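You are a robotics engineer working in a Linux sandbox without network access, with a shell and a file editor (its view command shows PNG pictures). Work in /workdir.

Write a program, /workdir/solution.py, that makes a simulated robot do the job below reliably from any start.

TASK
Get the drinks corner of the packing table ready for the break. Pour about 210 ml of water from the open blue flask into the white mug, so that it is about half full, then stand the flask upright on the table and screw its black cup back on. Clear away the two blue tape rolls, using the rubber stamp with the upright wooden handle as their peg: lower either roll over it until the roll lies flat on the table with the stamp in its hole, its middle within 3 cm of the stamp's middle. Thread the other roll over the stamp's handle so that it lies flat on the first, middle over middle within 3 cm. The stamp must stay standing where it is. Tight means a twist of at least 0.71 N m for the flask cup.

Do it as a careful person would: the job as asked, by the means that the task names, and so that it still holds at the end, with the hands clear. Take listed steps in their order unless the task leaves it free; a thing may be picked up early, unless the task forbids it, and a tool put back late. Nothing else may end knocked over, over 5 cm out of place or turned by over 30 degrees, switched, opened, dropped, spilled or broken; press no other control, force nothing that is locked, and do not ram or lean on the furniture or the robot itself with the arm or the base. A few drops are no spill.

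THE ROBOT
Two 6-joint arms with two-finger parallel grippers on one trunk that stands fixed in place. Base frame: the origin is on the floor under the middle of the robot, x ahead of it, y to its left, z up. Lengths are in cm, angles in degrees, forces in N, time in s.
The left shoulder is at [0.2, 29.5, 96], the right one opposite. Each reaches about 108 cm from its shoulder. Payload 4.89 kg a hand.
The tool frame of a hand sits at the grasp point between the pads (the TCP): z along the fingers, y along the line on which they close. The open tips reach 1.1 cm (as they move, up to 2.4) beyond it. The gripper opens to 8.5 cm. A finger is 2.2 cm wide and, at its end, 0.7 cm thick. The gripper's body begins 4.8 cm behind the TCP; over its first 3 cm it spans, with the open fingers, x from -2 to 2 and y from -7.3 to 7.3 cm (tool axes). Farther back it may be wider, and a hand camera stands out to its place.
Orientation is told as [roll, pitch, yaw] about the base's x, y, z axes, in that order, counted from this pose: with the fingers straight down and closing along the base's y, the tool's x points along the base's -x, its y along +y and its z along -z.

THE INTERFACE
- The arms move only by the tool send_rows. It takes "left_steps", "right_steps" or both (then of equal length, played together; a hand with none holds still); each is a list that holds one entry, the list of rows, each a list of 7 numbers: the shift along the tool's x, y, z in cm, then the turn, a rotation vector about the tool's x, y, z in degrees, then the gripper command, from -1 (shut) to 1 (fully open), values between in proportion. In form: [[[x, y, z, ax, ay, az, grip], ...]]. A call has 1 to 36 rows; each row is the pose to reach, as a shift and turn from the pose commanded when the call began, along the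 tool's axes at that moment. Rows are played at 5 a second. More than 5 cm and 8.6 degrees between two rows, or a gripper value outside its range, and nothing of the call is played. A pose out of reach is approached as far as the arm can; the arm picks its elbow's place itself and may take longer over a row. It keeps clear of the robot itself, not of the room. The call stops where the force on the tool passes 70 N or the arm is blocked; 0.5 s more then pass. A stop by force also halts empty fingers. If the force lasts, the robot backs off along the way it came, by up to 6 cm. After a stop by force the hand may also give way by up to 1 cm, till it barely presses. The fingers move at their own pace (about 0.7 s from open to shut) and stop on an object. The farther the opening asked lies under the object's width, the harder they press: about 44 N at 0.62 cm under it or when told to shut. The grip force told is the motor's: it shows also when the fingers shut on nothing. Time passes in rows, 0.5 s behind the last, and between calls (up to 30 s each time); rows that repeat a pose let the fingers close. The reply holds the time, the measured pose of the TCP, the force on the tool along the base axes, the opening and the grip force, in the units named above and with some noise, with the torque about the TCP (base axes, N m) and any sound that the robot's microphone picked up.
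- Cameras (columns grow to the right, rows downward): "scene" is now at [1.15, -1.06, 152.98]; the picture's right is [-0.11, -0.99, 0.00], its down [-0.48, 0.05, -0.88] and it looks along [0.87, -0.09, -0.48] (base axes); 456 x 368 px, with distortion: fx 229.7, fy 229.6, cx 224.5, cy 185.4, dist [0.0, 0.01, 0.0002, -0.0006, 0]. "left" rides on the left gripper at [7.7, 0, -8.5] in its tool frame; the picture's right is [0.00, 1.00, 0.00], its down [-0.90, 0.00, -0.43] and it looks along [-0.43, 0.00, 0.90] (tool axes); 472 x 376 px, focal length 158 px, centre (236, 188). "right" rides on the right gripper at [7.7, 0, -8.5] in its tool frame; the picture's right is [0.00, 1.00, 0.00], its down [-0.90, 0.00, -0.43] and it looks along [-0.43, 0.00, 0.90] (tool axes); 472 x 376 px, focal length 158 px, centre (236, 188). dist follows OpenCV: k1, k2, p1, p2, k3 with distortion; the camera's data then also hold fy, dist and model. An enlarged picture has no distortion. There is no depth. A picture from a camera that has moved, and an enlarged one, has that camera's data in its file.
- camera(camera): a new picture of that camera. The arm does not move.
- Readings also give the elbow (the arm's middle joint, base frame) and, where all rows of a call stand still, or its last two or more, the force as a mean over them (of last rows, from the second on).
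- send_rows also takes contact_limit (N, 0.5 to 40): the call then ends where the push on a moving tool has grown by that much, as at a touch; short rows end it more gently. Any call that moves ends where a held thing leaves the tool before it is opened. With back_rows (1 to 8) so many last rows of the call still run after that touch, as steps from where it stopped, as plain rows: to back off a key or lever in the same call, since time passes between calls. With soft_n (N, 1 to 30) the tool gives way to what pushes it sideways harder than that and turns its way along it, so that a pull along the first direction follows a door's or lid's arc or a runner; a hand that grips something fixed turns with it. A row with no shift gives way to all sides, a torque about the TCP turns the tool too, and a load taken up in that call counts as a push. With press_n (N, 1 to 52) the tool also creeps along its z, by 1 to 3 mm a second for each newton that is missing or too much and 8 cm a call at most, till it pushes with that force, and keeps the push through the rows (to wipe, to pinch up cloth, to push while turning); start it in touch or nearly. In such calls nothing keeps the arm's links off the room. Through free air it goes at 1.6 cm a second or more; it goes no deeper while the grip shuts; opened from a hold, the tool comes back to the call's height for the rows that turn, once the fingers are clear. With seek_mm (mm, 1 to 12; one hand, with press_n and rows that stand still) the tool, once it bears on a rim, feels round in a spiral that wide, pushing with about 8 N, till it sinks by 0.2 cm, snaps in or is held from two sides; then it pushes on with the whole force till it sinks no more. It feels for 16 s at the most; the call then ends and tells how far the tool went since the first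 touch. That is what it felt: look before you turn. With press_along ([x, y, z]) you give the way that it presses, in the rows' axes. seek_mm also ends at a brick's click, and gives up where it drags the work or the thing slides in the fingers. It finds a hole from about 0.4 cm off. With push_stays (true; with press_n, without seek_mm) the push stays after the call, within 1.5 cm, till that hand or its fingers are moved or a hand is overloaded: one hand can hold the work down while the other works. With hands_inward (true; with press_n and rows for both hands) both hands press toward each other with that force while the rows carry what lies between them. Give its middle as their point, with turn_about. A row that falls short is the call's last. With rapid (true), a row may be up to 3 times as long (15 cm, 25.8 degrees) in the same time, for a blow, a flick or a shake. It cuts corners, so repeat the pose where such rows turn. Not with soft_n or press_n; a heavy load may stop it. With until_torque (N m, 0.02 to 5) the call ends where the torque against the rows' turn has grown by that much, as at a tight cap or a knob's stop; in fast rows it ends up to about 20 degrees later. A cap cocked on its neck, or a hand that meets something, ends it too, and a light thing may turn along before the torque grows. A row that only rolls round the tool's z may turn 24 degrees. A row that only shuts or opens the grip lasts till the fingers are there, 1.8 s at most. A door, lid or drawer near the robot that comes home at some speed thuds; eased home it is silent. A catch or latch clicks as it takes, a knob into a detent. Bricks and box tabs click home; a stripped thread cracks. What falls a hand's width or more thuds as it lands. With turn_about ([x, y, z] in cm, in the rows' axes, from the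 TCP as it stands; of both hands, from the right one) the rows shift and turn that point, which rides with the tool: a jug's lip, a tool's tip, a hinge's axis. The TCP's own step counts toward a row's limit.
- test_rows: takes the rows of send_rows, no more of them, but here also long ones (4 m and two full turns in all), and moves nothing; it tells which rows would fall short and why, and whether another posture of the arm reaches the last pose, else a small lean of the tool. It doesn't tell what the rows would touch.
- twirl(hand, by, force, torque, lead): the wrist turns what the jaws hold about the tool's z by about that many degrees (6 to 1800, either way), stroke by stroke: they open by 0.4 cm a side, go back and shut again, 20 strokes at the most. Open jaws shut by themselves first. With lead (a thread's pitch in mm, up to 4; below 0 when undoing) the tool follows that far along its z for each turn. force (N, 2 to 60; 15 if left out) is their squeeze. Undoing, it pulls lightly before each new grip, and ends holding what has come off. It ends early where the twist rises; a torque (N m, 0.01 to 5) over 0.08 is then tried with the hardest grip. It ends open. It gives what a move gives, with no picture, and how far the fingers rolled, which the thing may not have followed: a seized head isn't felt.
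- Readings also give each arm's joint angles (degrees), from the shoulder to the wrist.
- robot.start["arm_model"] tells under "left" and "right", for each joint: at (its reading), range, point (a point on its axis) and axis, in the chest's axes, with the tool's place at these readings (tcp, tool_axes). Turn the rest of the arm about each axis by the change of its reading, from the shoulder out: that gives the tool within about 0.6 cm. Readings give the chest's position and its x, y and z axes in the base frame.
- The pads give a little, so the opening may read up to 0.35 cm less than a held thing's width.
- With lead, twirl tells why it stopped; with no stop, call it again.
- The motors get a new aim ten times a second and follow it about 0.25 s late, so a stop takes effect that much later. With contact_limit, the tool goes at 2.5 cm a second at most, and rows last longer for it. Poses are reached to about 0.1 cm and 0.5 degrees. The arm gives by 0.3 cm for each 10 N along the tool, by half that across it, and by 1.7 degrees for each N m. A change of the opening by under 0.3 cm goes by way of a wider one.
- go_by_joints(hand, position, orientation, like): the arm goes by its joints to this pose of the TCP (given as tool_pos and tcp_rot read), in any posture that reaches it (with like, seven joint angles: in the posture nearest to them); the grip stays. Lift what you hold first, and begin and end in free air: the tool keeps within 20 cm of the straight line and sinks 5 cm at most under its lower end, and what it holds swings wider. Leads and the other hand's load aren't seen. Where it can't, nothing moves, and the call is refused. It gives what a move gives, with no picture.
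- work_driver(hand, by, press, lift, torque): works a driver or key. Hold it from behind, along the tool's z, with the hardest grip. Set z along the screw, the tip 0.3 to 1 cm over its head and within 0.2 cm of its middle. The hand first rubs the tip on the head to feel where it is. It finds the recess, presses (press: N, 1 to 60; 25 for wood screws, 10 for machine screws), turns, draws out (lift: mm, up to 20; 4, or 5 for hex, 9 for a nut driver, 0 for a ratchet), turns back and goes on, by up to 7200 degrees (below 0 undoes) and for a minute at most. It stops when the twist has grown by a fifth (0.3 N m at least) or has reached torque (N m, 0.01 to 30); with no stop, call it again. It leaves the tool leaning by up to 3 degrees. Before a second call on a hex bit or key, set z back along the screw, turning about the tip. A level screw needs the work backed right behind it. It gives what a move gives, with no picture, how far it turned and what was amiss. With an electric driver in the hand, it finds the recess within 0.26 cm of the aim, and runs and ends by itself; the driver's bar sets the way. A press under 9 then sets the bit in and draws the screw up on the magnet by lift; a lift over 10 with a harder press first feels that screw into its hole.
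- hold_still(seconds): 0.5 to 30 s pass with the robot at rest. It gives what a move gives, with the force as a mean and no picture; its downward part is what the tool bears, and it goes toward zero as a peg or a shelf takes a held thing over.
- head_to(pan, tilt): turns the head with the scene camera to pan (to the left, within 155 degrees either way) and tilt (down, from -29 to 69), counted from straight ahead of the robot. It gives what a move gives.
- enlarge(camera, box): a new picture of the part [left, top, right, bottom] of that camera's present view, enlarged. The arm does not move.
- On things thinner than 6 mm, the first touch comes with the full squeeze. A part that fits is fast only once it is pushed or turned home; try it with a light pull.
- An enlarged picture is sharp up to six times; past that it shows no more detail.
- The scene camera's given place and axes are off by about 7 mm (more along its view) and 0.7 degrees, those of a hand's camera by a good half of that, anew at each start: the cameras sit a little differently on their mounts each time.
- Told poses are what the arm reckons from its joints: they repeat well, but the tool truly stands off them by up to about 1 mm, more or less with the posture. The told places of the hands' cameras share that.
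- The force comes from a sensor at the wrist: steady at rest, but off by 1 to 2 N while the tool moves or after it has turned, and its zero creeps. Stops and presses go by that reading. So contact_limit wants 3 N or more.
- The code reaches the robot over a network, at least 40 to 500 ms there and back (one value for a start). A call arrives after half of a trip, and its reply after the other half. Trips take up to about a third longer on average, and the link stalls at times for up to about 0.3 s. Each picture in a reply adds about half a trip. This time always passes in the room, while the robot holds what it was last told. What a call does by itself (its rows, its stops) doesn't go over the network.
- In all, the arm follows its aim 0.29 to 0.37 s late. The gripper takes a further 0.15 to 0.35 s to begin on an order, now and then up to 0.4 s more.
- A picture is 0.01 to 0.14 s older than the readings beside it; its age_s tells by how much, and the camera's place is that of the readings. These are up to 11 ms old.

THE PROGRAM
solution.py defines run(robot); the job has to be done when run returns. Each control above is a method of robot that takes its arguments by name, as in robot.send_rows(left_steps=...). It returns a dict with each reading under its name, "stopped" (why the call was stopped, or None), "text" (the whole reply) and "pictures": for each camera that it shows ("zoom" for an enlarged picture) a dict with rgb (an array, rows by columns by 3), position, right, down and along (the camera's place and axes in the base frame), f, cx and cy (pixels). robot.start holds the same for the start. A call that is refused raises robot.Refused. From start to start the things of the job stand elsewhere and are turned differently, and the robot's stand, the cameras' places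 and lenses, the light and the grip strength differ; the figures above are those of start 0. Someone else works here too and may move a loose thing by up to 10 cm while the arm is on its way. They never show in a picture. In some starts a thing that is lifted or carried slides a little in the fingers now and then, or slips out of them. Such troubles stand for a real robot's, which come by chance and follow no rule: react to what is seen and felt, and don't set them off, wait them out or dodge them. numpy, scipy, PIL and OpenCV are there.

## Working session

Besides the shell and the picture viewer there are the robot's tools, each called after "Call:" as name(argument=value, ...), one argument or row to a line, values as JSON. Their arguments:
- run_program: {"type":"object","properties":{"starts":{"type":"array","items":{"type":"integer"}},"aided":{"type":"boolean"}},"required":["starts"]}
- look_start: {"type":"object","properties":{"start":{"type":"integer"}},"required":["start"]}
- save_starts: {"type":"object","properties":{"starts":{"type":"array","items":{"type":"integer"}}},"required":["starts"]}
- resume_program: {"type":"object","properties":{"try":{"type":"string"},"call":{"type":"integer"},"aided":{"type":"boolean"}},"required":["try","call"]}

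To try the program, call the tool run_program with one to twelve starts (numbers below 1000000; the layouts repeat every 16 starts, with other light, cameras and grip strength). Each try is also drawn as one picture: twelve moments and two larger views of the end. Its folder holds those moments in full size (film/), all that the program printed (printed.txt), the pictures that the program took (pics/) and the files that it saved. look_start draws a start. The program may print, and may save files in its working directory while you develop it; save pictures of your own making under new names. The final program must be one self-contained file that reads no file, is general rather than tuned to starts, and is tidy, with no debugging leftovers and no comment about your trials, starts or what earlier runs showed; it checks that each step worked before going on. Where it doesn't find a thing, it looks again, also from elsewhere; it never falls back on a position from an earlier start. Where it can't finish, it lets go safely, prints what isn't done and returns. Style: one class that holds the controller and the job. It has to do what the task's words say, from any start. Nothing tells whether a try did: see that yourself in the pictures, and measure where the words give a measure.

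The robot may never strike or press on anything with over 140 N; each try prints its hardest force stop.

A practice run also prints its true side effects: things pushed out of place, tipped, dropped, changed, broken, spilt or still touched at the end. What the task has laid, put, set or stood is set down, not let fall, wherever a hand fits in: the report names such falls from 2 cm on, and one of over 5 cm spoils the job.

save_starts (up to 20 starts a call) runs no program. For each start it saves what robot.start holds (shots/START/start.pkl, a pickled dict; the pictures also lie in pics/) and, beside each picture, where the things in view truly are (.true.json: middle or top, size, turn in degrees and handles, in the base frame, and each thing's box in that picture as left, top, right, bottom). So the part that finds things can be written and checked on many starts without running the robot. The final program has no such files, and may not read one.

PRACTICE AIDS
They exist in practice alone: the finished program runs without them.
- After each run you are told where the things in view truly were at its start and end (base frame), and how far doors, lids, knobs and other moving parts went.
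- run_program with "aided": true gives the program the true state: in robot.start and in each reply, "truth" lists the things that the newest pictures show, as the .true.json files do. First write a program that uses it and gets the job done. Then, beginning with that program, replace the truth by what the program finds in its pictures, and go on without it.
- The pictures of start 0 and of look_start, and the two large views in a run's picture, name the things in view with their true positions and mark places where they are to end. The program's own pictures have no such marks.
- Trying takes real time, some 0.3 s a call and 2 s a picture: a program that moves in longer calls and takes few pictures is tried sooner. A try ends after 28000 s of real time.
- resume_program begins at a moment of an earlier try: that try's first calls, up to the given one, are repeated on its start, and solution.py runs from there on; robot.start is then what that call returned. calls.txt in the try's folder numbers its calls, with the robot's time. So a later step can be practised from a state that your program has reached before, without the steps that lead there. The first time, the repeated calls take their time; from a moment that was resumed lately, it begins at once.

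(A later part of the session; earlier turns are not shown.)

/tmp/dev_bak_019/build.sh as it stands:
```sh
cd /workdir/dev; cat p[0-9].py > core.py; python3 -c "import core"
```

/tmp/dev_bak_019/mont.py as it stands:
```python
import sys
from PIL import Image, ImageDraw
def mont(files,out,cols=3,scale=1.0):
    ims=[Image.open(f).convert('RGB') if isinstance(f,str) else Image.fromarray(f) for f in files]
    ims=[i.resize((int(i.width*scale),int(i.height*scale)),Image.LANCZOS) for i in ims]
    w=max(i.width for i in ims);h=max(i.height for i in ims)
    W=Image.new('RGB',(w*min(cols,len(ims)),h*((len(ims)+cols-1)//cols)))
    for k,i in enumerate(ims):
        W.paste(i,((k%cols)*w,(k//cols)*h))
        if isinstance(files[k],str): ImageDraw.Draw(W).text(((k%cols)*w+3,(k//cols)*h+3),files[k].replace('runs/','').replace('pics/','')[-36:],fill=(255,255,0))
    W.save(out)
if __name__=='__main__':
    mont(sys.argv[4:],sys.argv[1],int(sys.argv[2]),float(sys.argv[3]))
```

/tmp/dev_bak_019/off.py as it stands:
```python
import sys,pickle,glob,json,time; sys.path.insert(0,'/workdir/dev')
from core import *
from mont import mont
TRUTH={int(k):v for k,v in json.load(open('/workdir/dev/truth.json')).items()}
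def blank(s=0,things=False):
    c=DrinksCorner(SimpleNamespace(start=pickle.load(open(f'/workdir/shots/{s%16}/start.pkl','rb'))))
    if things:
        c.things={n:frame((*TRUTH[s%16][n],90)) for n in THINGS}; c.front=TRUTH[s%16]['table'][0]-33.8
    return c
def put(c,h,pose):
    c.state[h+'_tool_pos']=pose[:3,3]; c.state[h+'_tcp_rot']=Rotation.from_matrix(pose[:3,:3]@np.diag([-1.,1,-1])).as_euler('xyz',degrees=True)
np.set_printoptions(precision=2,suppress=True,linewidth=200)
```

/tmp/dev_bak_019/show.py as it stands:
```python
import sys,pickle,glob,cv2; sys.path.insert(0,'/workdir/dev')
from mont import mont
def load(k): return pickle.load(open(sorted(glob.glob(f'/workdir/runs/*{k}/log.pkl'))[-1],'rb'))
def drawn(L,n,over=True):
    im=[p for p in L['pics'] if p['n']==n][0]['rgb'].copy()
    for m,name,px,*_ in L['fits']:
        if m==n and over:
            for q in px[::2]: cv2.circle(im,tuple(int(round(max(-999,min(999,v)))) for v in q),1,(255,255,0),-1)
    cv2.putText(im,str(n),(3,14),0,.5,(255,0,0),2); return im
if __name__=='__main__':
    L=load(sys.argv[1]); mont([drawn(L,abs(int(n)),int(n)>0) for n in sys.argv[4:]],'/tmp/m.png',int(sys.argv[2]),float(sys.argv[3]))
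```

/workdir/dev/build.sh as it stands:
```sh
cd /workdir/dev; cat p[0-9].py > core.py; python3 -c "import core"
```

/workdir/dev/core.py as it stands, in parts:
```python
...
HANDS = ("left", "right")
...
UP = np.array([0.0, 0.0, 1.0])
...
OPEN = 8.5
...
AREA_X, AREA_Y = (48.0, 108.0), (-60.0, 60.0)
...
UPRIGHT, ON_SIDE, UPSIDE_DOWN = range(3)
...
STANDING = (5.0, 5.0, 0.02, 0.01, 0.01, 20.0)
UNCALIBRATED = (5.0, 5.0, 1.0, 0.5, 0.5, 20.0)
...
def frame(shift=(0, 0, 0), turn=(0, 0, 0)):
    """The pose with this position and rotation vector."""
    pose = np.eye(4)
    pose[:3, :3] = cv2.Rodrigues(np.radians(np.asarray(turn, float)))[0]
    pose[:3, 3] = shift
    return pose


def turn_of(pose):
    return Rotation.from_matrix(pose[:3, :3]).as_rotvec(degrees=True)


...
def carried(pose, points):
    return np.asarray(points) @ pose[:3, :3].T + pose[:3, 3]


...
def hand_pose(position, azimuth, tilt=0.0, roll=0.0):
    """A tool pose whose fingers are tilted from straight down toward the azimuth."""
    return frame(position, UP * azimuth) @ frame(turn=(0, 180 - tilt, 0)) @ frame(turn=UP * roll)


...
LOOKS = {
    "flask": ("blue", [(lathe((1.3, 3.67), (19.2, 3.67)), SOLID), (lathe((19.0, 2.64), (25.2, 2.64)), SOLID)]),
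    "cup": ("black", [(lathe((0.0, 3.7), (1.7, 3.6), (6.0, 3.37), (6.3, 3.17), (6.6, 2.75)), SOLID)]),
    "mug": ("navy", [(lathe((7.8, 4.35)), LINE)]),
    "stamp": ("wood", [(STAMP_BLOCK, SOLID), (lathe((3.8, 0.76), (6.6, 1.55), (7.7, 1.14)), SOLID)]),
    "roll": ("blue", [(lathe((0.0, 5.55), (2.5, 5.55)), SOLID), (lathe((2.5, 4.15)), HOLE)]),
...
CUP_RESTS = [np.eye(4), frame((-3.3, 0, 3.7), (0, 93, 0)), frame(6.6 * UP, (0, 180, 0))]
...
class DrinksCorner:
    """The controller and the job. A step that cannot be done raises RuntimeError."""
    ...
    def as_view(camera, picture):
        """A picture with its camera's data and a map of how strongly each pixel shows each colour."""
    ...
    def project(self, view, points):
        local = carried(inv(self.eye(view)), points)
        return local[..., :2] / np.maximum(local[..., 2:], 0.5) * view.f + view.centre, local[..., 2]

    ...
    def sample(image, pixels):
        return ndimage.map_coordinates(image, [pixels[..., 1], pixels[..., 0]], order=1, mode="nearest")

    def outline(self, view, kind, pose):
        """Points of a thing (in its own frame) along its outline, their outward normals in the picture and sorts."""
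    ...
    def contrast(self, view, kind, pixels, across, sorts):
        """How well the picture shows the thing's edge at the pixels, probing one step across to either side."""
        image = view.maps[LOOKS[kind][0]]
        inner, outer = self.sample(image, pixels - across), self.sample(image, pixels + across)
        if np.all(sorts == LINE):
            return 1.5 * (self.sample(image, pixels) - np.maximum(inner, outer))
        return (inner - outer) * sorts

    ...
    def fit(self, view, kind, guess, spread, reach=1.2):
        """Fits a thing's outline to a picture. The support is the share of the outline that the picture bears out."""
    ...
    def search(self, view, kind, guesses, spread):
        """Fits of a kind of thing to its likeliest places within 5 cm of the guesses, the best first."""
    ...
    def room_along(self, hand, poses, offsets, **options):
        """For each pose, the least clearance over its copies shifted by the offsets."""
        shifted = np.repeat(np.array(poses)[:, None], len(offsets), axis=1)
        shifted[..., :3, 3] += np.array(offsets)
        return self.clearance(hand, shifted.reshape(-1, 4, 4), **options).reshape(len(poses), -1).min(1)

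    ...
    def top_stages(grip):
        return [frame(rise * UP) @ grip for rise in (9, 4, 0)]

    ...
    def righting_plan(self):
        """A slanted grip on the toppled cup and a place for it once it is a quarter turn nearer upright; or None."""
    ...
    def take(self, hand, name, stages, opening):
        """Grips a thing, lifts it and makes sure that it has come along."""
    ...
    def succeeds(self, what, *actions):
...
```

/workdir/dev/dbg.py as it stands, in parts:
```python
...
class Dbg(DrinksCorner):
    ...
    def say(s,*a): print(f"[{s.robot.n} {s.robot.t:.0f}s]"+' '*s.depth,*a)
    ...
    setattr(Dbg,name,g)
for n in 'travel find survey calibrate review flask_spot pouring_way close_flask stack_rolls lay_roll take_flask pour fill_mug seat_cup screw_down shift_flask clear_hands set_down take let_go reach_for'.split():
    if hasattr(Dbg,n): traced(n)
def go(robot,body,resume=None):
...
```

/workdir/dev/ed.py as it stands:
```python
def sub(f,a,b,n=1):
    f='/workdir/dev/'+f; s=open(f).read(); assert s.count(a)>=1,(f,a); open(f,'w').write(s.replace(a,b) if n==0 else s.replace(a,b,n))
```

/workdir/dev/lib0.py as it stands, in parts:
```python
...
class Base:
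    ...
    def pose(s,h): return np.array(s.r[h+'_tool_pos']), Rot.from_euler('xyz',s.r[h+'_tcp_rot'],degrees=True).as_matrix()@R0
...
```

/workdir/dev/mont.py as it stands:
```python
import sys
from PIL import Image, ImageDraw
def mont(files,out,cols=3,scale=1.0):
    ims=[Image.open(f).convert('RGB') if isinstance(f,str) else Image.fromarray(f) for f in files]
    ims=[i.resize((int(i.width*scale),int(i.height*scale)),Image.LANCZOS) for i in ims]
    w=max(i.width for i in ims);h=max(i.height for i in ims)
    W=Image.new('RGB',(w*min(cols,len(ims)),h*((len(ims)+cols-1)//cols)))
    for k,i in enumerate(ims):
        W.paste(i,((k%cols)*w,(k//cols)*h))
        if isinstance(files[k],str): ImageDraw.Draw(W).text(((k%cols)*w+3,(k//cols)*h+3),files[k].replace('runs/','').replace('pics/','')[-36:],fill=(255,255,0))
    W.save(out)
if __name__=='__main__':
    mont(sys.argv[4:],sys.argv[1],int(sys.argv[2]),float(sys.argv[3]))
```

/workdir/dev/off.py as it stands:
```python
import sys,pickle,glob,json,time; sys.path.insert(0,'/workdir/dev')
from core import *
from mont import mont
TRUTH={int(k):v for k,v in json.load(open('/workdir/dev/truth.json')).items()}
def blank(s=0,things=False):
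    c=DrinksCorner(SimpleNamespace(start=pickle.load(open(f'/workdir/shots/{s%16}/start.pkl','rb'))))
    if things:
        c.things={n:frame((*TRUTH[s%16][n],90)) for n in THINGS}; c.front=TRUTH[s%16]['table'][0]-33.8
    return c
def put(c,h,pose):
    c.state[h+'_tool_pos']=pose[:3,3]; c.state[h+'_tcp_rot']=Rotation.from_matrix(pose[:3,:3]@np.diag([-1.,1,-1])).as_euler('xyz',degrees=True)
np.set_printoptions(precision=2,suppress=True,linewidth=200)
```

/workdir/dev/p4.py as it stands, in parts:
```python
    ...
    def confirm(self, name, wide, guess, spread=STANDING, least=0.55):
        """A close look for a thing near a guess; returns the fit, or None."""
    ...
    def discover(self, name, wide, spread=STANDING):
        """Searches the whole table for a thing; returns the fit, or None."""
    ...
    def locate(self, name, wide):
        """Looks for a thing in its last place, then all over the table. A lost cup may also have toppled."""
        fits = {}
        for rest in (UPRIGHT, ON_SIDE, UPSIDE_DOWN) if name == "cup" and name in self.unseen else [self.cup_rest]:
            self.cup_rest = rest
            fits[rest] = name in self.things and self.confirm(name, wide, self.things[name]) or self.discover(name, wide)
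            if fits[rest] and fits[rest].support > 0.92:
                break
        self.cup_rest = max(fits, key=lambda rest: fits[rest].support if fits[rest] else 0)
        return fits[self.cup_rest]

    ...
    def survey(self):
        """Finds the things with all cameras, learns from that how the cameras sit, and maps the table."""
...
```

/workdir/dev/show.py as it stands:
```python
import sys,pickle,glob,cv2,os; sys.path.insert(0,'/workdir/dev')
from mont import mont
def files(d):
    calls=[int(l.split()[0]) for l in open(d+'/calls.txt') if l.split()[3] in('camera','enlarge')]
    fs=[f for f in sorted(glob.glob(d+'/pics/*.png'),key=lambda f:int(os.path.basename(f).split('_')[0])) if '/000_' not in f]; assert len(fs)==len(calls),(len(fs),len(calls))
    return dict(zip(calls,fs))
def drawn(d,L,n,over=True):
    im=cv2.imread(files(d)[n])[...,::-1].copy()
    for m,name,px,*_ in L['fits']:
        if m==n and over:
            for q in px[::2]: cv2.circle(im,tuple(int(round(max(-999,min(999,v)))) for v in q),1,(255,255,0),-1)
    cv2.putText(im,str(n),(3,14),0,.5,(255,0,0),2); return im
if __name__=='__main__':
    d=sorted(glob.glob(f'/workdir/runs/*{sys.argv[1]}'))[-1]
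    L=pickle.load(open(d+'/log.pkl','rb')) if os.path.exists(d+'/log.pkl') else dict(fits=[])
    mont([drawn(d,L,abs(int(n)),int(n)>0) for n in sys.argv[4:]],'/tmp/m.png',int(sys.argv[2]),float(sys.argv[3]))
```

```bash
cd /workdir/dev; python3 - <<'EOF'
from ed import sub
sub('p4.py','''            fits[rest] = name in self.things and self.confirm(name, wide, self.things[name]) or self.discover(name, wide)
''','''            in_place = name in self.things and self.confirm(name, wide, self.things[name])
            fits[rest] = in_place or self.discover(name, wide)
''')
sub('dbg.py',"shift_flask clear_hands","stand_cup_up righting_plan clear_hands")
EOF
sh build.sh; cat > topple.py <<'EOF'
import sys; sys.path.insert(0,'/workdir/dev')
from dbg import *
def topple(c,yaw=None):
    now=c.things['cup']; rest=c.cup_rest
    c.cup_rest=rest+1
    if rest==UPRIGHT:
        c.things['cup']=frame(now[:3,3],UP*yaw); plan=c.righting_plan(); c.cup_rest=rest
        if not plan: c.things['cup']=now; c.say('NO PLAN',yaw); return False
        c.things['cup']=plan.seat; grip=plan.lay; place=plan.place
    else:
        turn=CUP_RESTS[2]@inv(CUP_RESTS[1]); best=None
        for hand,tilt,roll in product(HANDS,(33,45,57),(0,180)):
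            g=hand_pose(3.4*UP,180,tilt,roll)@frame(-.7*UP); lay=now@inv(turn)@g
            for y in range(0,360,15):
                pl=now@frame(turn=UP*y); r=c.room_along(hand,[lay,pl@g],np.outer((0,4,11),UP),ignore=['cup'],opening=OPEN).min()
                m=min(r,3)-.01*norm(turn_of(inv(lay)@pl@g))
                if r>.2 and(not best or m>best[0]): best=(m,hand,lay,pl)
        c.cup_rest=rest
        if not best: c.say('NO PLAN upside'); return False
        plan=SimpleNamespace(hand=best[1],turn=turn); grip=best[2]; place=best[3]
    c.take(plan.hand,'cup',c.top_stages(grip),OPEN); ld=c.held[plan.hand]
    ld.pose,ld.origin,c.cup_rest=ld.pose@inv(plan.turn),place,rest+1
    c.succeeds('topple',c.clear_hands); c.succeeds('topple',c.clear_hands); c.say('TOPPLED',yaw); return True
def body(c):
    c.poured=True; c.water=210
    c.survey(); c.say('REST',c.cup_rest)
    def up(): 
        ok=any(c.succeeds('up',c.rest,c.clear_hands,c.stand_cup_up) for _ in range(3)); c.say('UP',ok); return ok
    if not up(): return
    for yaw in YAWS:
        if topple(c,yaw) and not up(): return
YAWS=(0,60)
EOF
cat > /workdir/solution.py <<'EOF'
import sys; sys.path.insert(0,'/workdir/dev')
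from topple import *
def run(robot): go(robot,body)
EOF
grep -n "resume" dbg.py
```

```text
92:def go(robot,body,resume=None):
94:    if resume:
98:    if resume:
99:        st=c.state; c.__dict__.update(pickle.loads(pickle.load(open(f'/workdir/runs/{resume[0]}/log.pkl','rb'))['snaps'][resume[1]])); c.state=st; c.robot.n=resume[1]
```

```bash
cd /workdir/dev; python3 - <<'EOF'
from ed import sub
sub('dbg.py',"""    if resume:
        robot.start.setdefault""","""    if 'arm_model' not in robot.start:
        robot.start.setdefault""")
EOF
```

```text
(no output)
```

Call:
resume_program(
  try="033_start204",
  call=250,
  aided=true,
)

```text
start 204: the program ran to its end; ended at 1391 s after 670 calls; force stops 0; side effects: none; picture: runs/034_start204/film.png
truly, at the start (base frame, cm): vacuum flask middle [65.0, -6.3, 102.6], turned -131.0 degrees; enamel mug middle [79.0, -32.3, 94.0], turned -109.0 degrees; packing table top top [87.8, 43.0, 90.0], turned -90.0 degrees; masking tape middle [89.3, 27.5, 91.2], turned 177.0 degrees; masking tape middle [96.7, -11.1, 91.2], turned -12.0 degrees; flask cup middle [63.0, 10.0, 93.3], turned -180.0 degrees
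truly, at the end (base frame, cm): vacuum flask middle [60.6, -24.5, 102.6], turned -152.0 degrees; enamel mug middle [79.0, -32.3, 94.0], turned -109.0 degrees; packing table top top [87.8, 43.0, 90.0], turned -90.0 degrees; masking tape middle [89.3, 27.5, 91.2], turned 177.0 degrees; masking tape middle [96.7, -11.1, 91.2], turned -12.0 degrees
truly, parts that move: sandal strap turns from 0 (shut) to 125 (open) degrees: -0 at the start, -0 to -0 on the way, -0 at the end; sandal strap turns from 0 (shut) to 125 (open) degrees: -0 at the start, -0 to -0 on the way, -0 at the end; desk fan vanes turns from 0 (shut) to 180 (open) degrees: 0 at the start, 0 to 0 on the way, 0 at the end; sandal strap turns from 0 (shut) to 125 (open) degrees: -0 at the start, -0 to -0 on the way, -0 at the end; desk fan speed dial turns from 0 (shut) to 120 (open) degrees: 0 at the start, 0 to 0 on the way, 0 at the end; spray bottle trigger turns from 0 (shut) to 20 (open) degrees: -0 at the start, -0 to -0 on the way, -0 at the end
```

```bash
cd /workdir/runs/034_start204; grep -E "cup|REST|UP|TOPP|While|NO PLAN|Error|SOUND|STOP|righting" out.txt | cut -c1-190 | head -150
```

```text
[20 363s]  confirm cup NOT SEEN [0.47]
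[21 363s]  confirm cup NOT SEEN [0.2]
[34 380s]  confirm cup NOT SEEN [0.26]
[35 380s]  confirm cup NOT SEEN [0.36]
[36 380s]  confirm cup NOT SEEN [0.36]
[37 380s]  confirm cup NOT SEEN [0.28]
[50 397s]  confirm cup NOT SEEN [0.21]
[63 419s]  confirm cup NOT SEEN [0.36]
[64 419s]  confirm cup NOT SEEN [0.26]
[65 419s]  confirm cup NOT SEEN [0.11]
[66 419s]  confirm cup NOT SEEN [0.16]
[78 438s]  confirm cup NOT SEEN [0.39]
[79 438s]  confirm cup NOT SEEN [0.26]
[80 438s]  confirm cup NOT SEEN [0.21]
[81 438s]  confirm cup NOT SEEN [0.36]
[93 457s]  confirm cup NOT SEEN [0.22]
[94 457s]  confirm cup NOT SEEN [0.25]
[106 475s]    confirm cup scene [60.19 -0.51 89.81] lean 0.0 yaw -117 sup 0.73 
[162 570s] REST 1
[163 574s] > stand_cup_up
[163 574s]  > find flask cup
[166 574s]    confirm cup NOT SEEN [0.19]
[170 574s]    confirm cup scene [60.19 -0.51 89.81] lean 0.0 yaw -117 sup 0.72 
[171 574s]    confirm cup NOT SEEN [0.14]
[223 667s]  > righting_plan
[223 667s]  > take left cup  8.5
[223 667s]   > reach_for left cup  8.5
[226 672s]    confirm cup left [59.97 -0.32 89.85] lean 0.0 yaw -117 sup 0.92 err [ 0.07  0.28 -0.55]
[229 676s]    confirm cup left [59.99 -0.36 89.84] lean 0.0 yaw -116 sup 0.80 err [ 0.09  0.24 -0.56]
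[234 686s]   in hand cup left [59.91 -0.47 94.49] lean 0.3 yaw -116 sup 0.76 err [-0.    0.14 -0.41] TRUE slid [-0.1 -0.2  0.6] tilt 90 vs 0 open 7.28 rel [ 0.1 -0.   0.1] [ 0. -0.  0.]
[245 700s]    in hand cup left [60.31 -0.21 92.96] lean 0.0 yaw -117 sup 0.68 err [ 0.01  0.09 -0.04] TRUE slid [0.2 0.4 0.1] tilt 3 vs 93 open 7.28 rel [-3.2 -0.1  4. ] [ 0. 93. -0.]
   [246] send_rows STOP stopped in row 15 (left hand): the force on the tool changed by as much as was asked; the  7.28 8.52
   [247] send_rows STOP stopped in row 4 (left hand): the force on the tool changed by as much as was asked; the c 7.28 8.52
[247 707s]    cup down at 0.21 [0.5, 0.5, 1.0] [60.43 -0.08 93.69]
   [250] TRUE cup now [60.3 -0.3 93.3] tilt 0 was [59.9 -0.6 93.7]
[251 712s]    confirm cup left [60.25 -0.34 89.83] lean 0.0 yaw -117 sup 0.94 err [-0.05 -0.04 -0.17]
[252 718s]  > find flask cup
[255 718s]    confirm cup scene [60.41 -0.32 89.81] lean 0.0 yaw -117 sup 1.00 
[311 809s] UP True
[311 809s] > righting_plan
[311 809s] > take left cup  8.5
[311 809s]  > reach_for left cup  8.5
[314 818s]   confirm cup left [60.44 -0.4  89.83] lean 0.0 yaw 0 sup 0.87 err [ 0.14 -0.1  -0.17]
[317 822s]   confirm cup left [60.51 -0.41 89.83] lean 0.0 yaw 0 sup 0.77 err [ 0.21 -0.11 -0.17]
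[322 832s]  in hand cup left [60.5  -0.59 94.42] lean 0.1 yaw 0 sup 0.76 err [ 0.09 -0.09 -0.08] TRUE slid [-0.1 -0.1  0.2] tilt 0 vs 0 open 7.32 rel [ 0.  -0.1  0.1] [ 0.  0. -0.]
[334 846s]   in hand cup left [60.63 -0.45 92.74] lean 0.2 yaw 0 sup 0.86 err [ 0.03 -0.05 -0.26] TRUE slid [ 0.2 -0.1 -0. ] tilt 93 vs 93 open 7.32 rel [ 3.6 -0.2  3.7] [  0. -93.  -0.]
   [335] send_rows STOP stopped in row 14 (left hand): the force on the tool changed by as much as was asked; the  7.32 8.52
   [336] send_rows STOP stopped in row 4 (left hand): the force on the tool changed by as much as was asked; the c 7.32 8.52
[336 852s]   cup down at 0.42 [-0.1, -0.1, 1.0] [60.84 -0.33 94.22]
   [339] TRUE cup now [60.2  0.5 93.7] tilt 90 was [60.3 -0.3 93.3]
[340 858s]   confirm cup left [60.06  0.52 89.83] lean 0.0 yaw -0 sup 0.86 err [-0.14  0.02 -0.57]
[342 869s] TOPPLED 0
[343 870s] > stand_cup_up
[343 870s]  > find flask cup
[346 870s]    confirm cup scene [60.63  0.57 89.82] lean 0.0 yaw -0 sup 0.64 
[347 870s]    confirm cup scene [60.44  0.55 89.82] lean 0.0 yaw -0 sup 0.93 
[402 958s]  > righting_plan
[402 958s]  > take left cup  8.5
[402 958s]   > reach_for left cup  8.5
[405 967s]    confirm cup left [60.06  0.52 89.84] lean 0.0 yaw -0 sup 0.84 err [-0.14  0.02 -0.56]
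[408 972s]    confirm cup left [60.03  0.46 89.83] lean 0.0 yaw -2 sup 0.62 err [-0.17 -0.04 -0.57]
[413 981s]   in hand cup left [60.2   0.36 94.53] lean 0.3 yaw -0 sup 0.76 err [ 0.01 -0.04 -0.27] TRUE slid [ 0.2 -0.1  0.4] tilt 90 vs 0 open 7.32 rel [ 0.2 -0.1  0.1] [ 0. -0. -0.]
[425 996s]    in hand cup left [60.29  0.48 92.94] lean 0.4 yaw -0 sup 0.71 err [ 0.08 -0.03 -0.06] TRUE slid [-0.5 -0.1  0.2] tilt 3 vs 93 open 7.24 rel [-3.2 -0.1  3.9] [-0. 93.  0.]
   [426] send_rows STOP stopped in row 15 (left hand): the force on the tool changed by as much as was asked; the  7.24 8.52
   [427] send_rows STOP stopped in row 4 (left hand): the force on the tool changed by as much as was asked; the c 7.24 8.52
[427 1003s]    cup down at 0.13 [0.6, -0.3, 0.8] [59.99  0.54 93.61]
   [430] TRUE cup now [60.2  0.5 93.3] tilt 0 was [60.2  0.5 93.7]
[431 1008s]    confirm cup left [60.34  0.44 89.83] lean 0.0 yaw -0 sup 0.91 err [ 0.14 -0.06 -0.17]
[432 1018s]  > find flask cup
[435 1018s]    confirm cup scene [60.31  0.51 89.81] lean 0.0 yaw -0 sup 1.00 
[490 1106s] UP True
[490 1106s] > righting_plan
[490 1106s] > take left cup  8.5
[490 1106s]  > reach_for left cup  8.5
[493 1111s]   confirm cup left [60.28  0.65 89.84] lean 0.0 yaw 60 sup 0.99 err [ 0.08  0.15 -0.16]
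[496 1116s]   confirm cup left [60.3   0.66 89.84] lean 0.0 yaw 60 sup 0.92 err [ 0.1   0.16 -0.16]
[501 1125s]  in hand cup left [60.31  0.68 94.33] lean 0.3 yaw 60 sup 0.76 err [ 0.11  0.2  -0.17] TRUE slid [-0.1 -0.2  0.1] tilt 0 vs 0 open 7.36 rel [ 0.  0. -0.] [ 0. -0. -0.]
[513 1141s]   in hand cup left [60.25  0.51 92.74] lean 0.1 yaw 60 sup 0.65 err [-0.16 -0.08 -0.36] TRUE slid [0.1 0.1 0. ] tilt 93 vs 93 open 7.36 rel [3.6 0.1 3.5] [  0. -93.  -0.]
   [514] send_rows STOP stopped in row 15 (left hand): the force on the tool changed by as much as was asked; the  7.36 8.52
   [515] send_rows STOP stopped in row 4 (left hand): the force on the tool changed by as much as was asked; the c 7.36 8.52
[515 1148s]   cup down at 0.27 [-0.1, 0.1, 0.7] [60.56  0.98 93.86]
[519 1153s]   confirm cup left [59.98  0.14 89.82] lean 0.0 yaw 59 sup 0.95 err [-0.12 -0.16 -0.48]
[520 1159s] TOPPLED 60
[521 1160s] > stand_cup_up
[521 1160s]  > find flask cup
[524 1160s]    confirm cup NOT SEEN [0.25]
[528 1160s]    confirm cup scene [60.4   0.28 89.81] lean 0.0 yaw 62 sup 0.67 
[529 1160s]    confirm cup NOT SEEN [0.24]
[581 1251s]  > righting_plan
[581 1251s]  > take left cup  8.5
[581 1251s]   > reach_for left cup  8.5
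[584 1256s]    confirm cup left [59.98  0.13 89.82] lean 0.0 yaw 59 sup 0.94 err [-0.12 -0.17 -0.48]
[587 1261s]    confirm cup left [59.97  0.13 89.81] lean 0.0 yaw 60 sup 0.94 err [-0.13 -0.17 -0.49]
[592 1270s]   in hand cup left [59.76  0.12 94.23] lean 0.4 yaw 62 sup 0.56 err [-0.22 -0.09 -0.47] TRUE slid [0.  0.1 0.4] tilt 90 vs 0 open 7.44 rel [-0.1  0.2 -0. ] [-0. -0. -0.]
[605 1285s]    in hand cup left [60.35  0.36 92.66] lean 0.2 yaw 62 sup 0.64 err [ 0.05  0.35 -0.34] TRUE slid [-0.2 -0.5  0.1] tilt 4 vs 93 open 7.44 rel [-3.5  0.1  3.7] [ 0. 93. -0.]
   [606] send_rows STOP stopped in row 15 (left hand): the force on the tool changed by as much as was asked; the  7.4 8.52
   [607] send_rows STOP stopped in row 5 (left hand): the force on the tool changed by as much as was asked; the c 7.4 8.52
[607 1292s]    cup down at 0.1 [-0.1, 0.3, 1.0] [60.27  0.02 93.79]
   [610] TRUE cup now [60.2  0.  93.3] tilt 0 was [60.3 -0.3 93.3]
[611 1297s]    confirm cup left [60.26  0.13 89.84] lean 0.0 yaw 62 sup 0.99 err [ 0.06  0.13 -0.16]
[612 1303s]  > find flask cup
[615 1303s]    confirm cup scene [60.32  0.03 89.81] lean 0.0 yaw 62 sup 1.00 
[670 1391s] UP True
```

```bash
cd /workdir/runs/034_start204; sed -n 1,110p out.txt | cut -c1-150 | grep -v "cup NOT SEEN"; python3 -c "
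import json; print(json.load(open('/workdir/dev/truth.json'))['12'])"
```

```text
[0 343s] > survey
   [3] TRUE roll now [ 96.7 -11.1  91.2] tilt 0 was [89.3 27.5 91.2]
[7 346s]  confirm flask scene [ 60.86 -24.32  89.87] lean 0.3 yaw -0 sup 0.84 err [ 0.22  0.12 -0.08]
[8 346s]  confirm mug NOT SEEN [0.32]
[9 346s]  confirm mug NOT SEEN [0.37]
[10 346s]  confirm stamp scene [79.73 31.44 89.89] lean 0.3 yaw 1 sup 0.98 
[11 346s]  confirm roll 1 scene [ 97.05 -11.2   90.04] lean 0.3 yaw -0 sup 0.96 err [ 0.35 -0.1   0.09]
[12 346s]  confirm roll 2 scene [89.67 27.28 90.33] lean 0.4 yaw 0 sup 0.94 err [ 0.36 -0.23  0.38]
[12 346s]  > travel left [ 72.39  27.32 112.  ] lean 165.0
[16 363s]  confirm flask NOT SEEN []
[22 363s]  confirm mug NOT SEEN [0.17]
[23 363s]  confirm mug NOT SEEN [0.34]
[24 363s]  confirm stamp left [78.98 31.77 89.78] lean 0.5 yaw 0 sup 0.92 err [ 0.1   0.39 -0.17]
[25 363s]  confirm roll 1 left [ 96.99 -10.45  89.7 ] lean 0.3 yaw -0 sup 0.88 err [ 0.29  0.66 -0.25]
[26 363s]  confirm roll 2 left [89.35 28.01 89.81] lean 0.1 yaw 0 sup 0.96 err [ 0.05  0.51 -0.14]
[26 363s]  > travel left [ 58.3    8.72 124.  ] lean 160.0
[30 380s]  confirm flask left [ 60.34 -24.24  89.86] lean 0.7 yaw -0 sup 0.84 err [-0.12  0.24 -0.09]
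[38 380s]  confirm mug NOT SEEN []
[39 380s]  confirm mug NOT SEEN [0.39]
[40 380s]  confirm stamp left [78.43 31.68 89.44] lean 0.2 yaw 0 sup 0.99 err [-0.46  0.28 -0.51]
[41 380s]  confirm roll 1 left [ 96.36 -10.69  89.61] lean 0.4 yaw -0 sup 1.00 err [-0.34  0.42 -0.34]
[42 380s]  confirm roll 2 left [88.85 27.82 89.44] lean 0.3 yaw -0 sup 0.98 err [-0.44  0.33 -0.51]
[42 380s]  > travel left [ 51.08  -8.9  112.  ] lean 165.0
[46 397s]  confirm flask left [ 60.14 -24.41  89.98] lean 0.5 yaw -0 sup 0.92 err [-0.37  0.15  0.03]
[51 397s]  confirm mug NOT SEEN [0.31]
[52 397s]  confirm stamp NOT SEEN []
[53 397s]  confirm roll 1 left [ 96.41 -10.9   89.66] lean 0.3 yaw -0 sup 0.91 err [-0.3   0.2  -0.29]
[54 397s]  confirm roll 2 NOT SEEN [0.33]
[54 397s]  > travel left [ 35.    50.01 130.  ] lean 180.0
[55 412s]  > travel right [ 72.4  -27.31 120.  ] lean 165.0
[59 419s]  confirm flask NOT SEEN [0.65]
[67 419s]  confirm mug NOT SEEN [0.24]
[68 419s]  confirm stamp NOT SEEN [0.4, 0.19, 0.13]
[69 419s]  confirm roll 1 right [ 97.01 -11.48  89.41] lean 0.2 yaw -0 sup 1.00 err [ 0.31 -0.38 -0.54]
[70 419s]  confirm roll 2 right [89.74 27.01 89.31] lean 0.1 yaw -0 sup 0.87 err [ 0.44 -0.49 -0.64]
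[70 419s]  > travel right [ 58.31  -8.71 124.  ] lean 160.0
[74 438s]  confirm flask right [ 60.36 -24.56  89.69] lean 0.5 yaw -0 sup 0.78 err [-0.13 -0.08 -0.26]
[82 438s]  confirm mug NOT SEEN [0.25]
[83 438s]  confirm stamp NOT SEEN [0.52, 0.18, 0.18]
[84 438s]  confirm roll 1 right [ 96.64 -11.4   89.22] lean 0.2 yaw -0 sup 0.97 err [-0.06 -0.3  -0.73]
[85 438s]  confirm roll 2 right [89.28 27.14 89.27] lean 0.1 yaw -0 sup 0.99 err [-0.02 -0.36 -0.68]
[85 438s]  > travel right [ 51.09   8.91 112.  ] lean 165.0
[89 457s]  confirm flask NOT SEEN []
[95 457s]  confirm mug NOT SEEN [0.25]
[96 457s]  confirm mug NOT SEEN [0.3]
[97 457s]  confirm stamp right [78.67 31.35 89.36] lean 0.3 yaw 0 sup 0.90 err [-0.23 -0.07 -0.59]
[98 457s]  confirm roll 1 NOT SEEN [0.35]
[99 457s]  confirm roll 2 right [88.98 27.4  89.4 ] lean 0.2 yaw -0 sup 0.70 err [-0.32 -0.1  -0.55]
[99 457s]  > travel right [ 35.   -49.99 130.  ] lean 180.0
[100 475s]  > calibrate 
[100 475s]  > find
[100 475s]   > review
[102 475s]    confirm flask scene [ 60.61 -24.39  89.82] lean 0.0 yaw -0 sup 0.81 err [ 0.01  0.11 -0.13]
[106 475s]    confirm cup scene [60.19 -0.51 89.81] lean 0.0 yaw -117 sup 0.73 
[107 475s]    confirm mug NOT SEEN [0.36]
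[108 475s]    confirm stamp scene [78.89 31.35 89.81] lean 0.0 yaw 1 sup 0.97 
[109 475s]    confirm roll 1 scene [ 96.69 -11.08  89.82] lean 0.0 yaw -0 sup 0.97 err [-0.01  0.02 -0.13]
[110 475s]    confirm roll 2 scene [89.34 27.47 89.82] lean 0.0 yaw -0 sup 0.94 err [ 0.04 -0.03 -0.13]
[110 475s]   > travel left [ 72.39  27.32 111.82] lean 165.0
[117 494s]   confirm mug NOT SEEN [0.22]
[117 494s]   > travel left [ 58.3    8.72 123.82] lean 160.0
[124 505s]   confirm mug NOT SEEN [0.28]
[125 505s]   confirm mug NOT SEEN []
[125 505s]   > travel left [ 51.08  -8.9  111.82] lean 165.0
[132 517s]   confirm mug NOT SEEN [0.21]
[132 517s]   > travel left [ 35.    50.01 130.  ] lean 180.0
[133 528s]   > travel right [ 72.4  -27.31 123.82] lean 165.0
[140 534s]   confirm mug NOT SEEN [0.39]
[141 534s]   confirm mug NOT SEEN []
[142 534s]   confirm mug NOT SEEN []
[142 534s]   > travel right [ 58.31  -8.71 123.82] lean 160.0
[149 547s]   confirm mug NOT SEEN []
[149 547s]   > travel right [ 51.09   8.91 111.82] lean 165.0
[156 558s]   confirm mug NOT SEEN [0.39]
[157 558s]   confirm mug NOT SEEN []
[157 558s]   > travel right [ 35.   -49.99 130.  ] lean 180.0
[162 570s] REST 1
[163 574s] > clear_hands
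[163 574s]  > travel right [ 35.   -49.99 130.  ] lean 180.0
[163 574s]  > travel left [ 35.    50.01 130.  ] lean 180.0
[163 574s] > stand_cup_up
[163 574s]  > find flask cup
[163 574s]   > review
[165 574s]    confirm flask scene [ 60.6  -24.39  89.82] lean 0.0 yaw -0 sup 0.81 err [ 0.    0.11 -0.13]
[170 574s]    confirm cup scene [60.19 -0.51 89.81] lean 0.0 yaw -117 sup 0.72 
[172 574s]    confirm mug NOT SEEN [0.37]
[173 574s]    confirm stamp scene [78.89 31.34 89.81] lean 0.0 yaw 1 sup 0.97 
[174 574s]    confirm roll 1 scene [ 96.69 -11.08  89.82] lean 0.0 yaw -0 sup 0.96 err [-0.01  0.02 -0.13]
[175 574s]    confirm roll 2 scene [89.34 27.47 89.82] lean 0.0 yaw -0 sup 0.94 err [ 0.04 -0.03 -0.13]
[175 574s]   > travel left [ 72.39  27.32 111.82] lean 165.0
[182 591s]   confirm mug NOT SEEN [0.26]
{'flask': [65.0, -6.3], 'mug': [79.52, -30.89], 'table': [87.8, 43.0], 'cup': [63.0, 10.0], 'stamp': [78.9, 31.4], 'roll 1': [89.3, 27.5], 'roll 2': [96.7, -11.1]}
```

View /workdir/runs/034_start204/film.png

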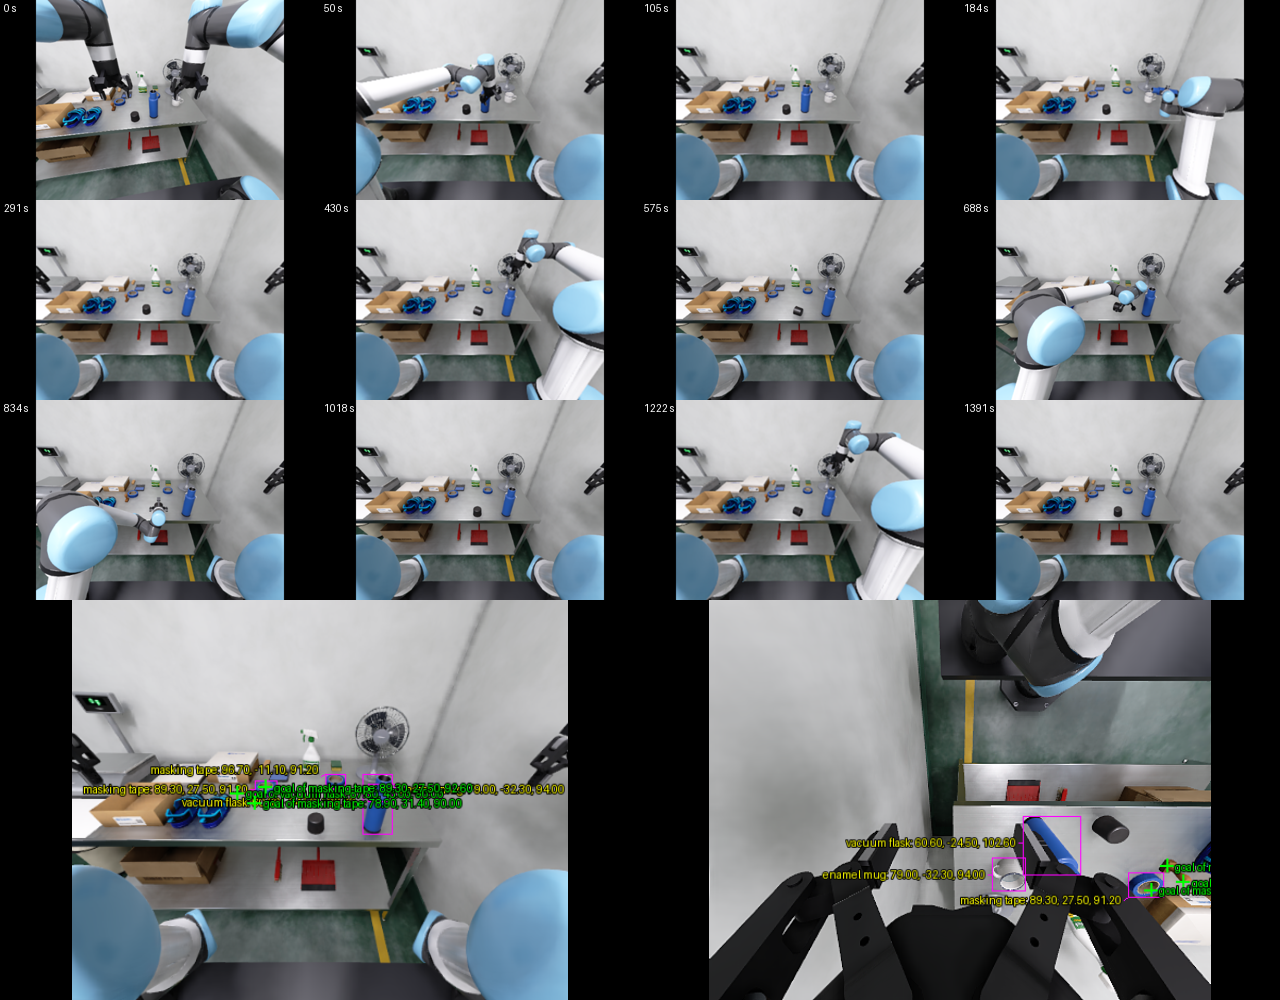

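```bash
cd /workdir/dev; head -3 ../runs/034_start204/calls.txt; grep -c . ../runs/034_start204/calls.txt; ls ../runs/034_start204/pics | head -5; ls ../runs/034_start204/pics/*.png | wc -l; grep -cE "camera|enlarge" ../runs/034_start204/calls.txt; python3 show.py 034_start204 4 0.8 136 137 138 140 145 146 147 149
```

```text
1 1.2 s hold_still
2 4.4 s send_rows
3 7.9 s send_rows
920
291_scene.json
291_scene.png
292_zoom.json
292_zoom.png
293_zoom.json
497
672Traceback (most recent call last):
  File "/workdir/dev/show.py", line 16, in <module>
    mont([drawn(d,L,abs(int(n)),int(n)>0) for n in sys.argv[4:]],'/tmp/m.png',int(sys.argv[2]),float(sys.argv[3]))
          ~~~~~^^^^^^^^^^^^^^^^^^^^^^^^^^
  File "/workdir/dev/show.py", line 8, in drawn
    im=cv2.imread(files(d)[n])[...,::-1].copy()
                  ~~~~~^^^
  File "/workdir/dev/show.py", line 5, in files
    fs=[f for f in sorted(glob.glob(d+'/pics/*.png'),key=lambda f:int(os.path.basename(f).split('_')[0])) if '/000_' not in f]; assert len(fs)==len(calls),(len(fs),len(calls))
                                                                                                                                       ^^^^^^^^^^^^^^^^^^^
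AssertionError: (497, 672)
```

```bash
cd /workdir/dev; python3 - <<'EOF'
from ed import sub
sub('show.py',"; assert len(fs)==len(calls),(len(fs),len(calls))","; calls=calls[len(calls)-len(fs):]")
EOF
python3 show.py 034_start204 4 0.8 -386 -387 -388 -390 -395 -396 -397 -399
```

```text
(no output)
```

View /tmp/m.png

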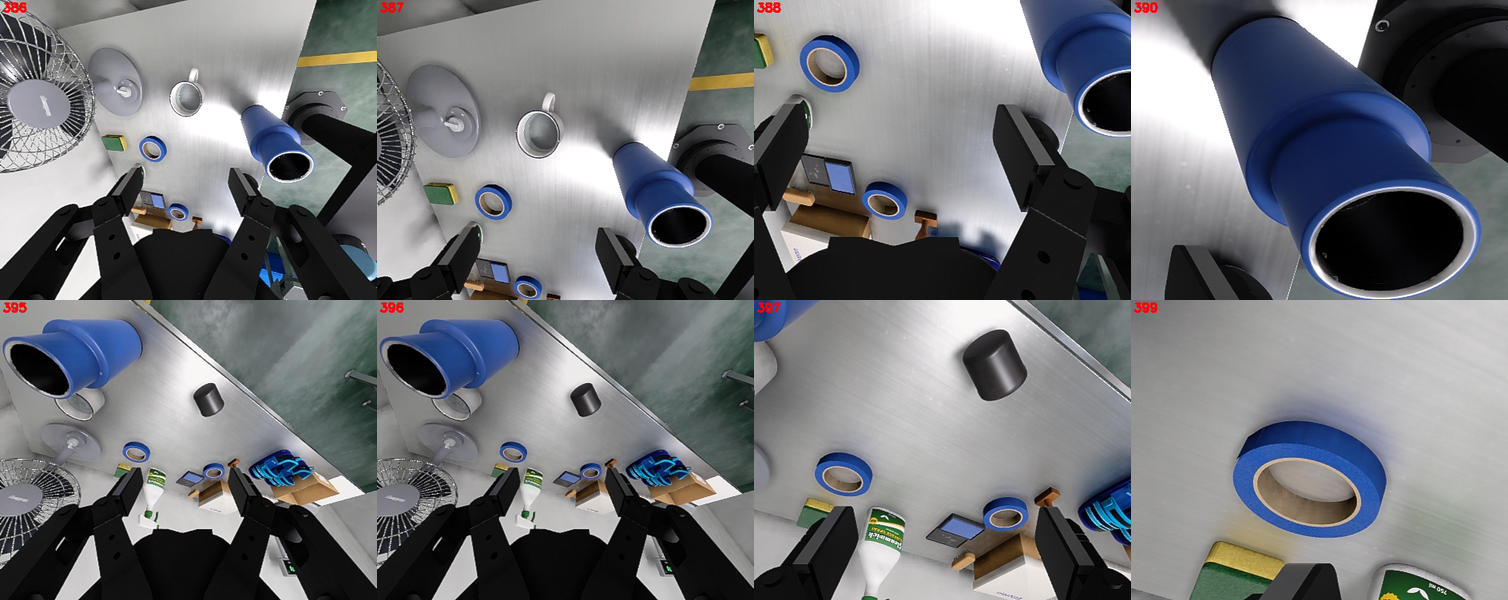

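```bash
cd /workdir/dev; cat > t18.py <<'EOF'
from off import *
from show import files
d='/workdir/runs/034_start204'; F=files(d); L=pickle.load(open(d+'/log.pkl','rb'))
c=blank(12); st=c.state; c.__dict__.update(pickle.loads(L['snaps'][133]))
def view(n,cam):
    f=F[n]; j=json.load(open(f[:-3]+'json')); return c.as_view(cam,j|dict(rgb=cv2.imread(f)[...,::-1]))
if __name__=='__main__':
  places = product(np.arange(AREA_X[0] + 5, AREA_X[1], 9), np.arange(AREA_Y[0] + 5, AREA_Y[1], 9))
  G=[frame((x, y, c.table)) for x, y in places]
  for n in (386,387):
    v=view(n,'right'); g=frame((79.5,-30.9,c.table)); print(n,v.f,c.project(v,carried(g,8*UP)))
    print([(f.pose[:2,3].round(1),round(f.support,2)) for f in c.search(v,'mug',G,STANDING)])
    print([(f.pose[:2,3].round(1),round(f.support,2)) for f in c.search(v,'mug',[g],STANDING)], c.fit(v,'mug',g,STANDING).support)
    p,nn,so=c.outline(v,'mug',g); px,dp=c.project(v,carried(g,p)); print(np.percentile(c.contrast(v,'mug',px,nn*.55*v.f/dp[:,None],so),[10,50,90]))
EOF
python3 t18.py
```

```text
386 158.1 (array([231.8 , 125.01]), array(32.89))
[(array([86.1, 17.1]), np.float64(0.41)), (array([ 92.9, -14.4]), np.float64(0.36)), (array([ 92.9, -14.4]), np.float64(0.36)), (array([ 92.9, -14.4]), np.float64(0.36)), (array([ 92.9, -14.4]), np.float64(0.36))]
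[] 0.007142857142857143
[-0.59 -0.08  0.2 ]
387 214.4 (array([200.68, 169.76]), array(32.89))
[(array([ 92.9, -14.4]), np.float64(0.49)), (array([ 92.9, -14.4]), np.float64(0.49)), (array([ 92.9, -14.4]), np.float64(0.48)), (array([ 92.9, -14.4]), np.float64(0.48)), (array([77.2, 23.2]), np.float64(0.39))]
[] 0.17857142857142858
[-0.58 -0.01  0.34]
```

```bash
cd /workdir/dev; cat > /tmp/a.py <<'EOF'
import sys; sys.path.insert(0,'/workdir/dev')
from t18 import *
v=view(387,'right'); g=frame((79.5,-30.9,c.table))
im=cv2.resize(cv2.imread(F[387])[110:220,150:260],None,fx=6,fy=6,interpolation=cv2.INTER_NEAREST)
p,nn,so=c.outline(v,'mug',g); px,dp=c.project(v,carried(g,p))
for q in px[::4]: cv2.circle(im,tuple(((q-(150,110)+.5)*6).astype(int).tolist()),2,(0,0,255),-1)
cv2.imwrite('/tmp/m.png',im)
S=np.array(list(product(np.arange(-1,1.01,.1),np.arange(-1,1.01,.1),[0])))
px,_=c.project(v,carried(g,p)+S[:,None]); st=c.contrast(v,'mug',px,nn*.55*v.f/32.9,so); sc=np.clip(st,-.2,.5).mean(1); print(S[sc.argmax()],sc.max(),np.sort(sc)[-15:]); print(st[sc.argmax()][::4])
print(c.fit(v,'mug',frame(S[sc.argmax()])@g,STANDING).support)
EOF
python3 /tmp/a.py
```

```text
[ 0.2 -0.1  0. ] 0.089163154 [0.01 0.01 0.02 0.02 0.02 0.03 0.03 0.03 0.04 0.05 0.06 0.08 0.08 0.09 0.09]
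[ 0.3   0.04  0.24  0.15  0.19  0.12  0.19  0.14  0.2   0.15  0.75  0.47 -0.03  0.13 -0.01 -0.31 -0.42 -0.45 -0.43 -0.67 -0.61 -0.67 -0.58 -0.46 -0.19 -0.09  0.13  0.02  0.12  0.19  0.26  0.47  0.42
  0.37  0.37]
0.17857142857142858
```

View /tmp/m.png

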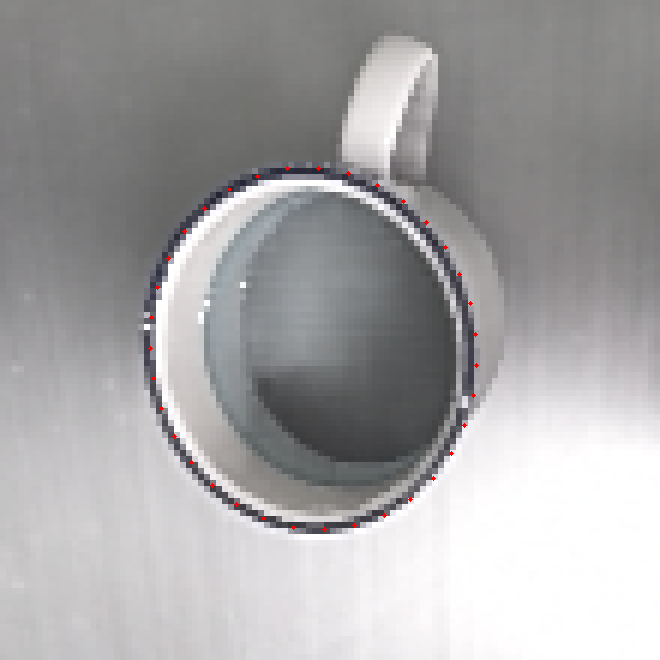

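```bash
cd /workdir/dev; cat > /tmp/a.py <<'EOF'
import sys; sys.path.insert(0,'/workdir/dev')
from t18 import *
places = product(np.arange(AREA_X[0] + 5, AREA_X[1], 9), np.arange(AREA_Y[0] + 5, AREA_Y[1], 9))
G=[frame((x, y, 90)) for x, y in places]
old=DrinksCorner.contrast
def mk(a,half):
    def contrast(self, view, kind, pixels, across, sorts):
        image = view.maps[LOOKS[kind][0]]
        inner, outer = self.sample(image, pixels - across), self.sample(image, pixels + across)
        if half: inner=np.minimum(inner,self.sample(image,pixels-across*half))
        return 1.5 * (self.sample(image, pixels) - a*np.maximum(inner, outer)-(1-a)*np.minimum(inner,outer))
    return contrast
V=[(c,view(387,'right'),np.array([79.5,-30.9]))]
for d in sorted(glob.glob('/workdir/runs/03[13]*')):
    s=int(d.split('start')[1]); k=blank(s,True); F=files(d)
    for n in sorted(F):
        j=json.load(open(F[n][:-3]+'json'))
        if 'right' in F[n]:
            j=json.load(open(F[n][:-3]+'json')); v=k.as_view('right',j|dict(rgb=cv2.imread(F[n])[...,::-1])); V.append((k,v,k.things['mug'][:2,3])); break
for a,half in ((1,0),(1,.6),(.8,0),(.8,.6)):
    DrinksCorner.contrast=mk(a,half); o=[]
    for k,v,t in V:
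        R=k.search(v,'mug',G,UNCALIBRATED); good=max([f.support for f in R if norm(f.pose[:2,3]-t)<2]+[0]); bad=max([f.support for f in R if norm(f.pose[:2,3]-t)>2]+[0]); o.append(f'{good:.2f}/{bad:.2f}')
    print(a,half,*o)
EOF
python3 /tmp/a.py
```

```text
1 0 0.00/0.67 0.00/0.46 0.76/0.45 0.00/0.47 0.00/0.00 0.00/0.46 0.28/0.65 0.00/0.46 0.00/0.49 0.00/0.49 0.72/0.64 0.69/0.46 0.00/0.49 0.77/0.57 0.81/0.19 0.00/0.60 0.00/0.61 0.56/0.51 0.21/0.49 0.00/0.53 0.00/0.45 0.00/0.00 0.43/0.41 0.72/0.62 0.00/0.48
1 0.6 0.22/0.70 0.00/0.46 0.80/0.46 0.00/0.60 0.00/0.00 0.00/0.47 0.30/0.66 0.00/0.49 0.00/0.50 0.00/0.59 0.79/0.65 0.70/0.48 0.00/0.54 0.88/0.66 0.83/0.19 0.00/0.64 0.00/0.61 0.64/0.53 0.32/0.54 0.00/0.62 0.00/0.46 0.00/0.00 0.53/0.47 0.80/0.69 0.00/0.46
0.8 0 0.44/0.69 0.00/0.45 0.81/0.45 0.00/0.49 0.00/0.46 0.00/0.48 0.59/0.66 0.49/0.48 0.25/0.46 0.47/0.51 0.76/0.65 0.74/0.45 0.00/0.47 0.78/0.64 0.84/0.44 0.41/0.62 0.37/0.65 0.71/0.52 0.47/0.47 0.00/0.53 0.00/0.46 0.44/0.41 0.51/0.53 0.81/0.66 0.00/0.48
0.8 0.6 0.57/0.71 0.00/0.48 0.84/0.51 0.45/0.62 0.51/0.50 0.00/0.48 0.65/0.66 0.62/0.48 0.37/0.56 0.59/0.63 0.89/0.65 0.73/0.51 0.00/0.60 0.90/0.64 0.87/0.53 0.47/0.66 0.41/0.66 0.74/0.54 0.61/0.56 0.44/0.65 0.00/0.49 0.53/0.50 0.61/0.66 0.90/0.69 0.00/0.48
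```

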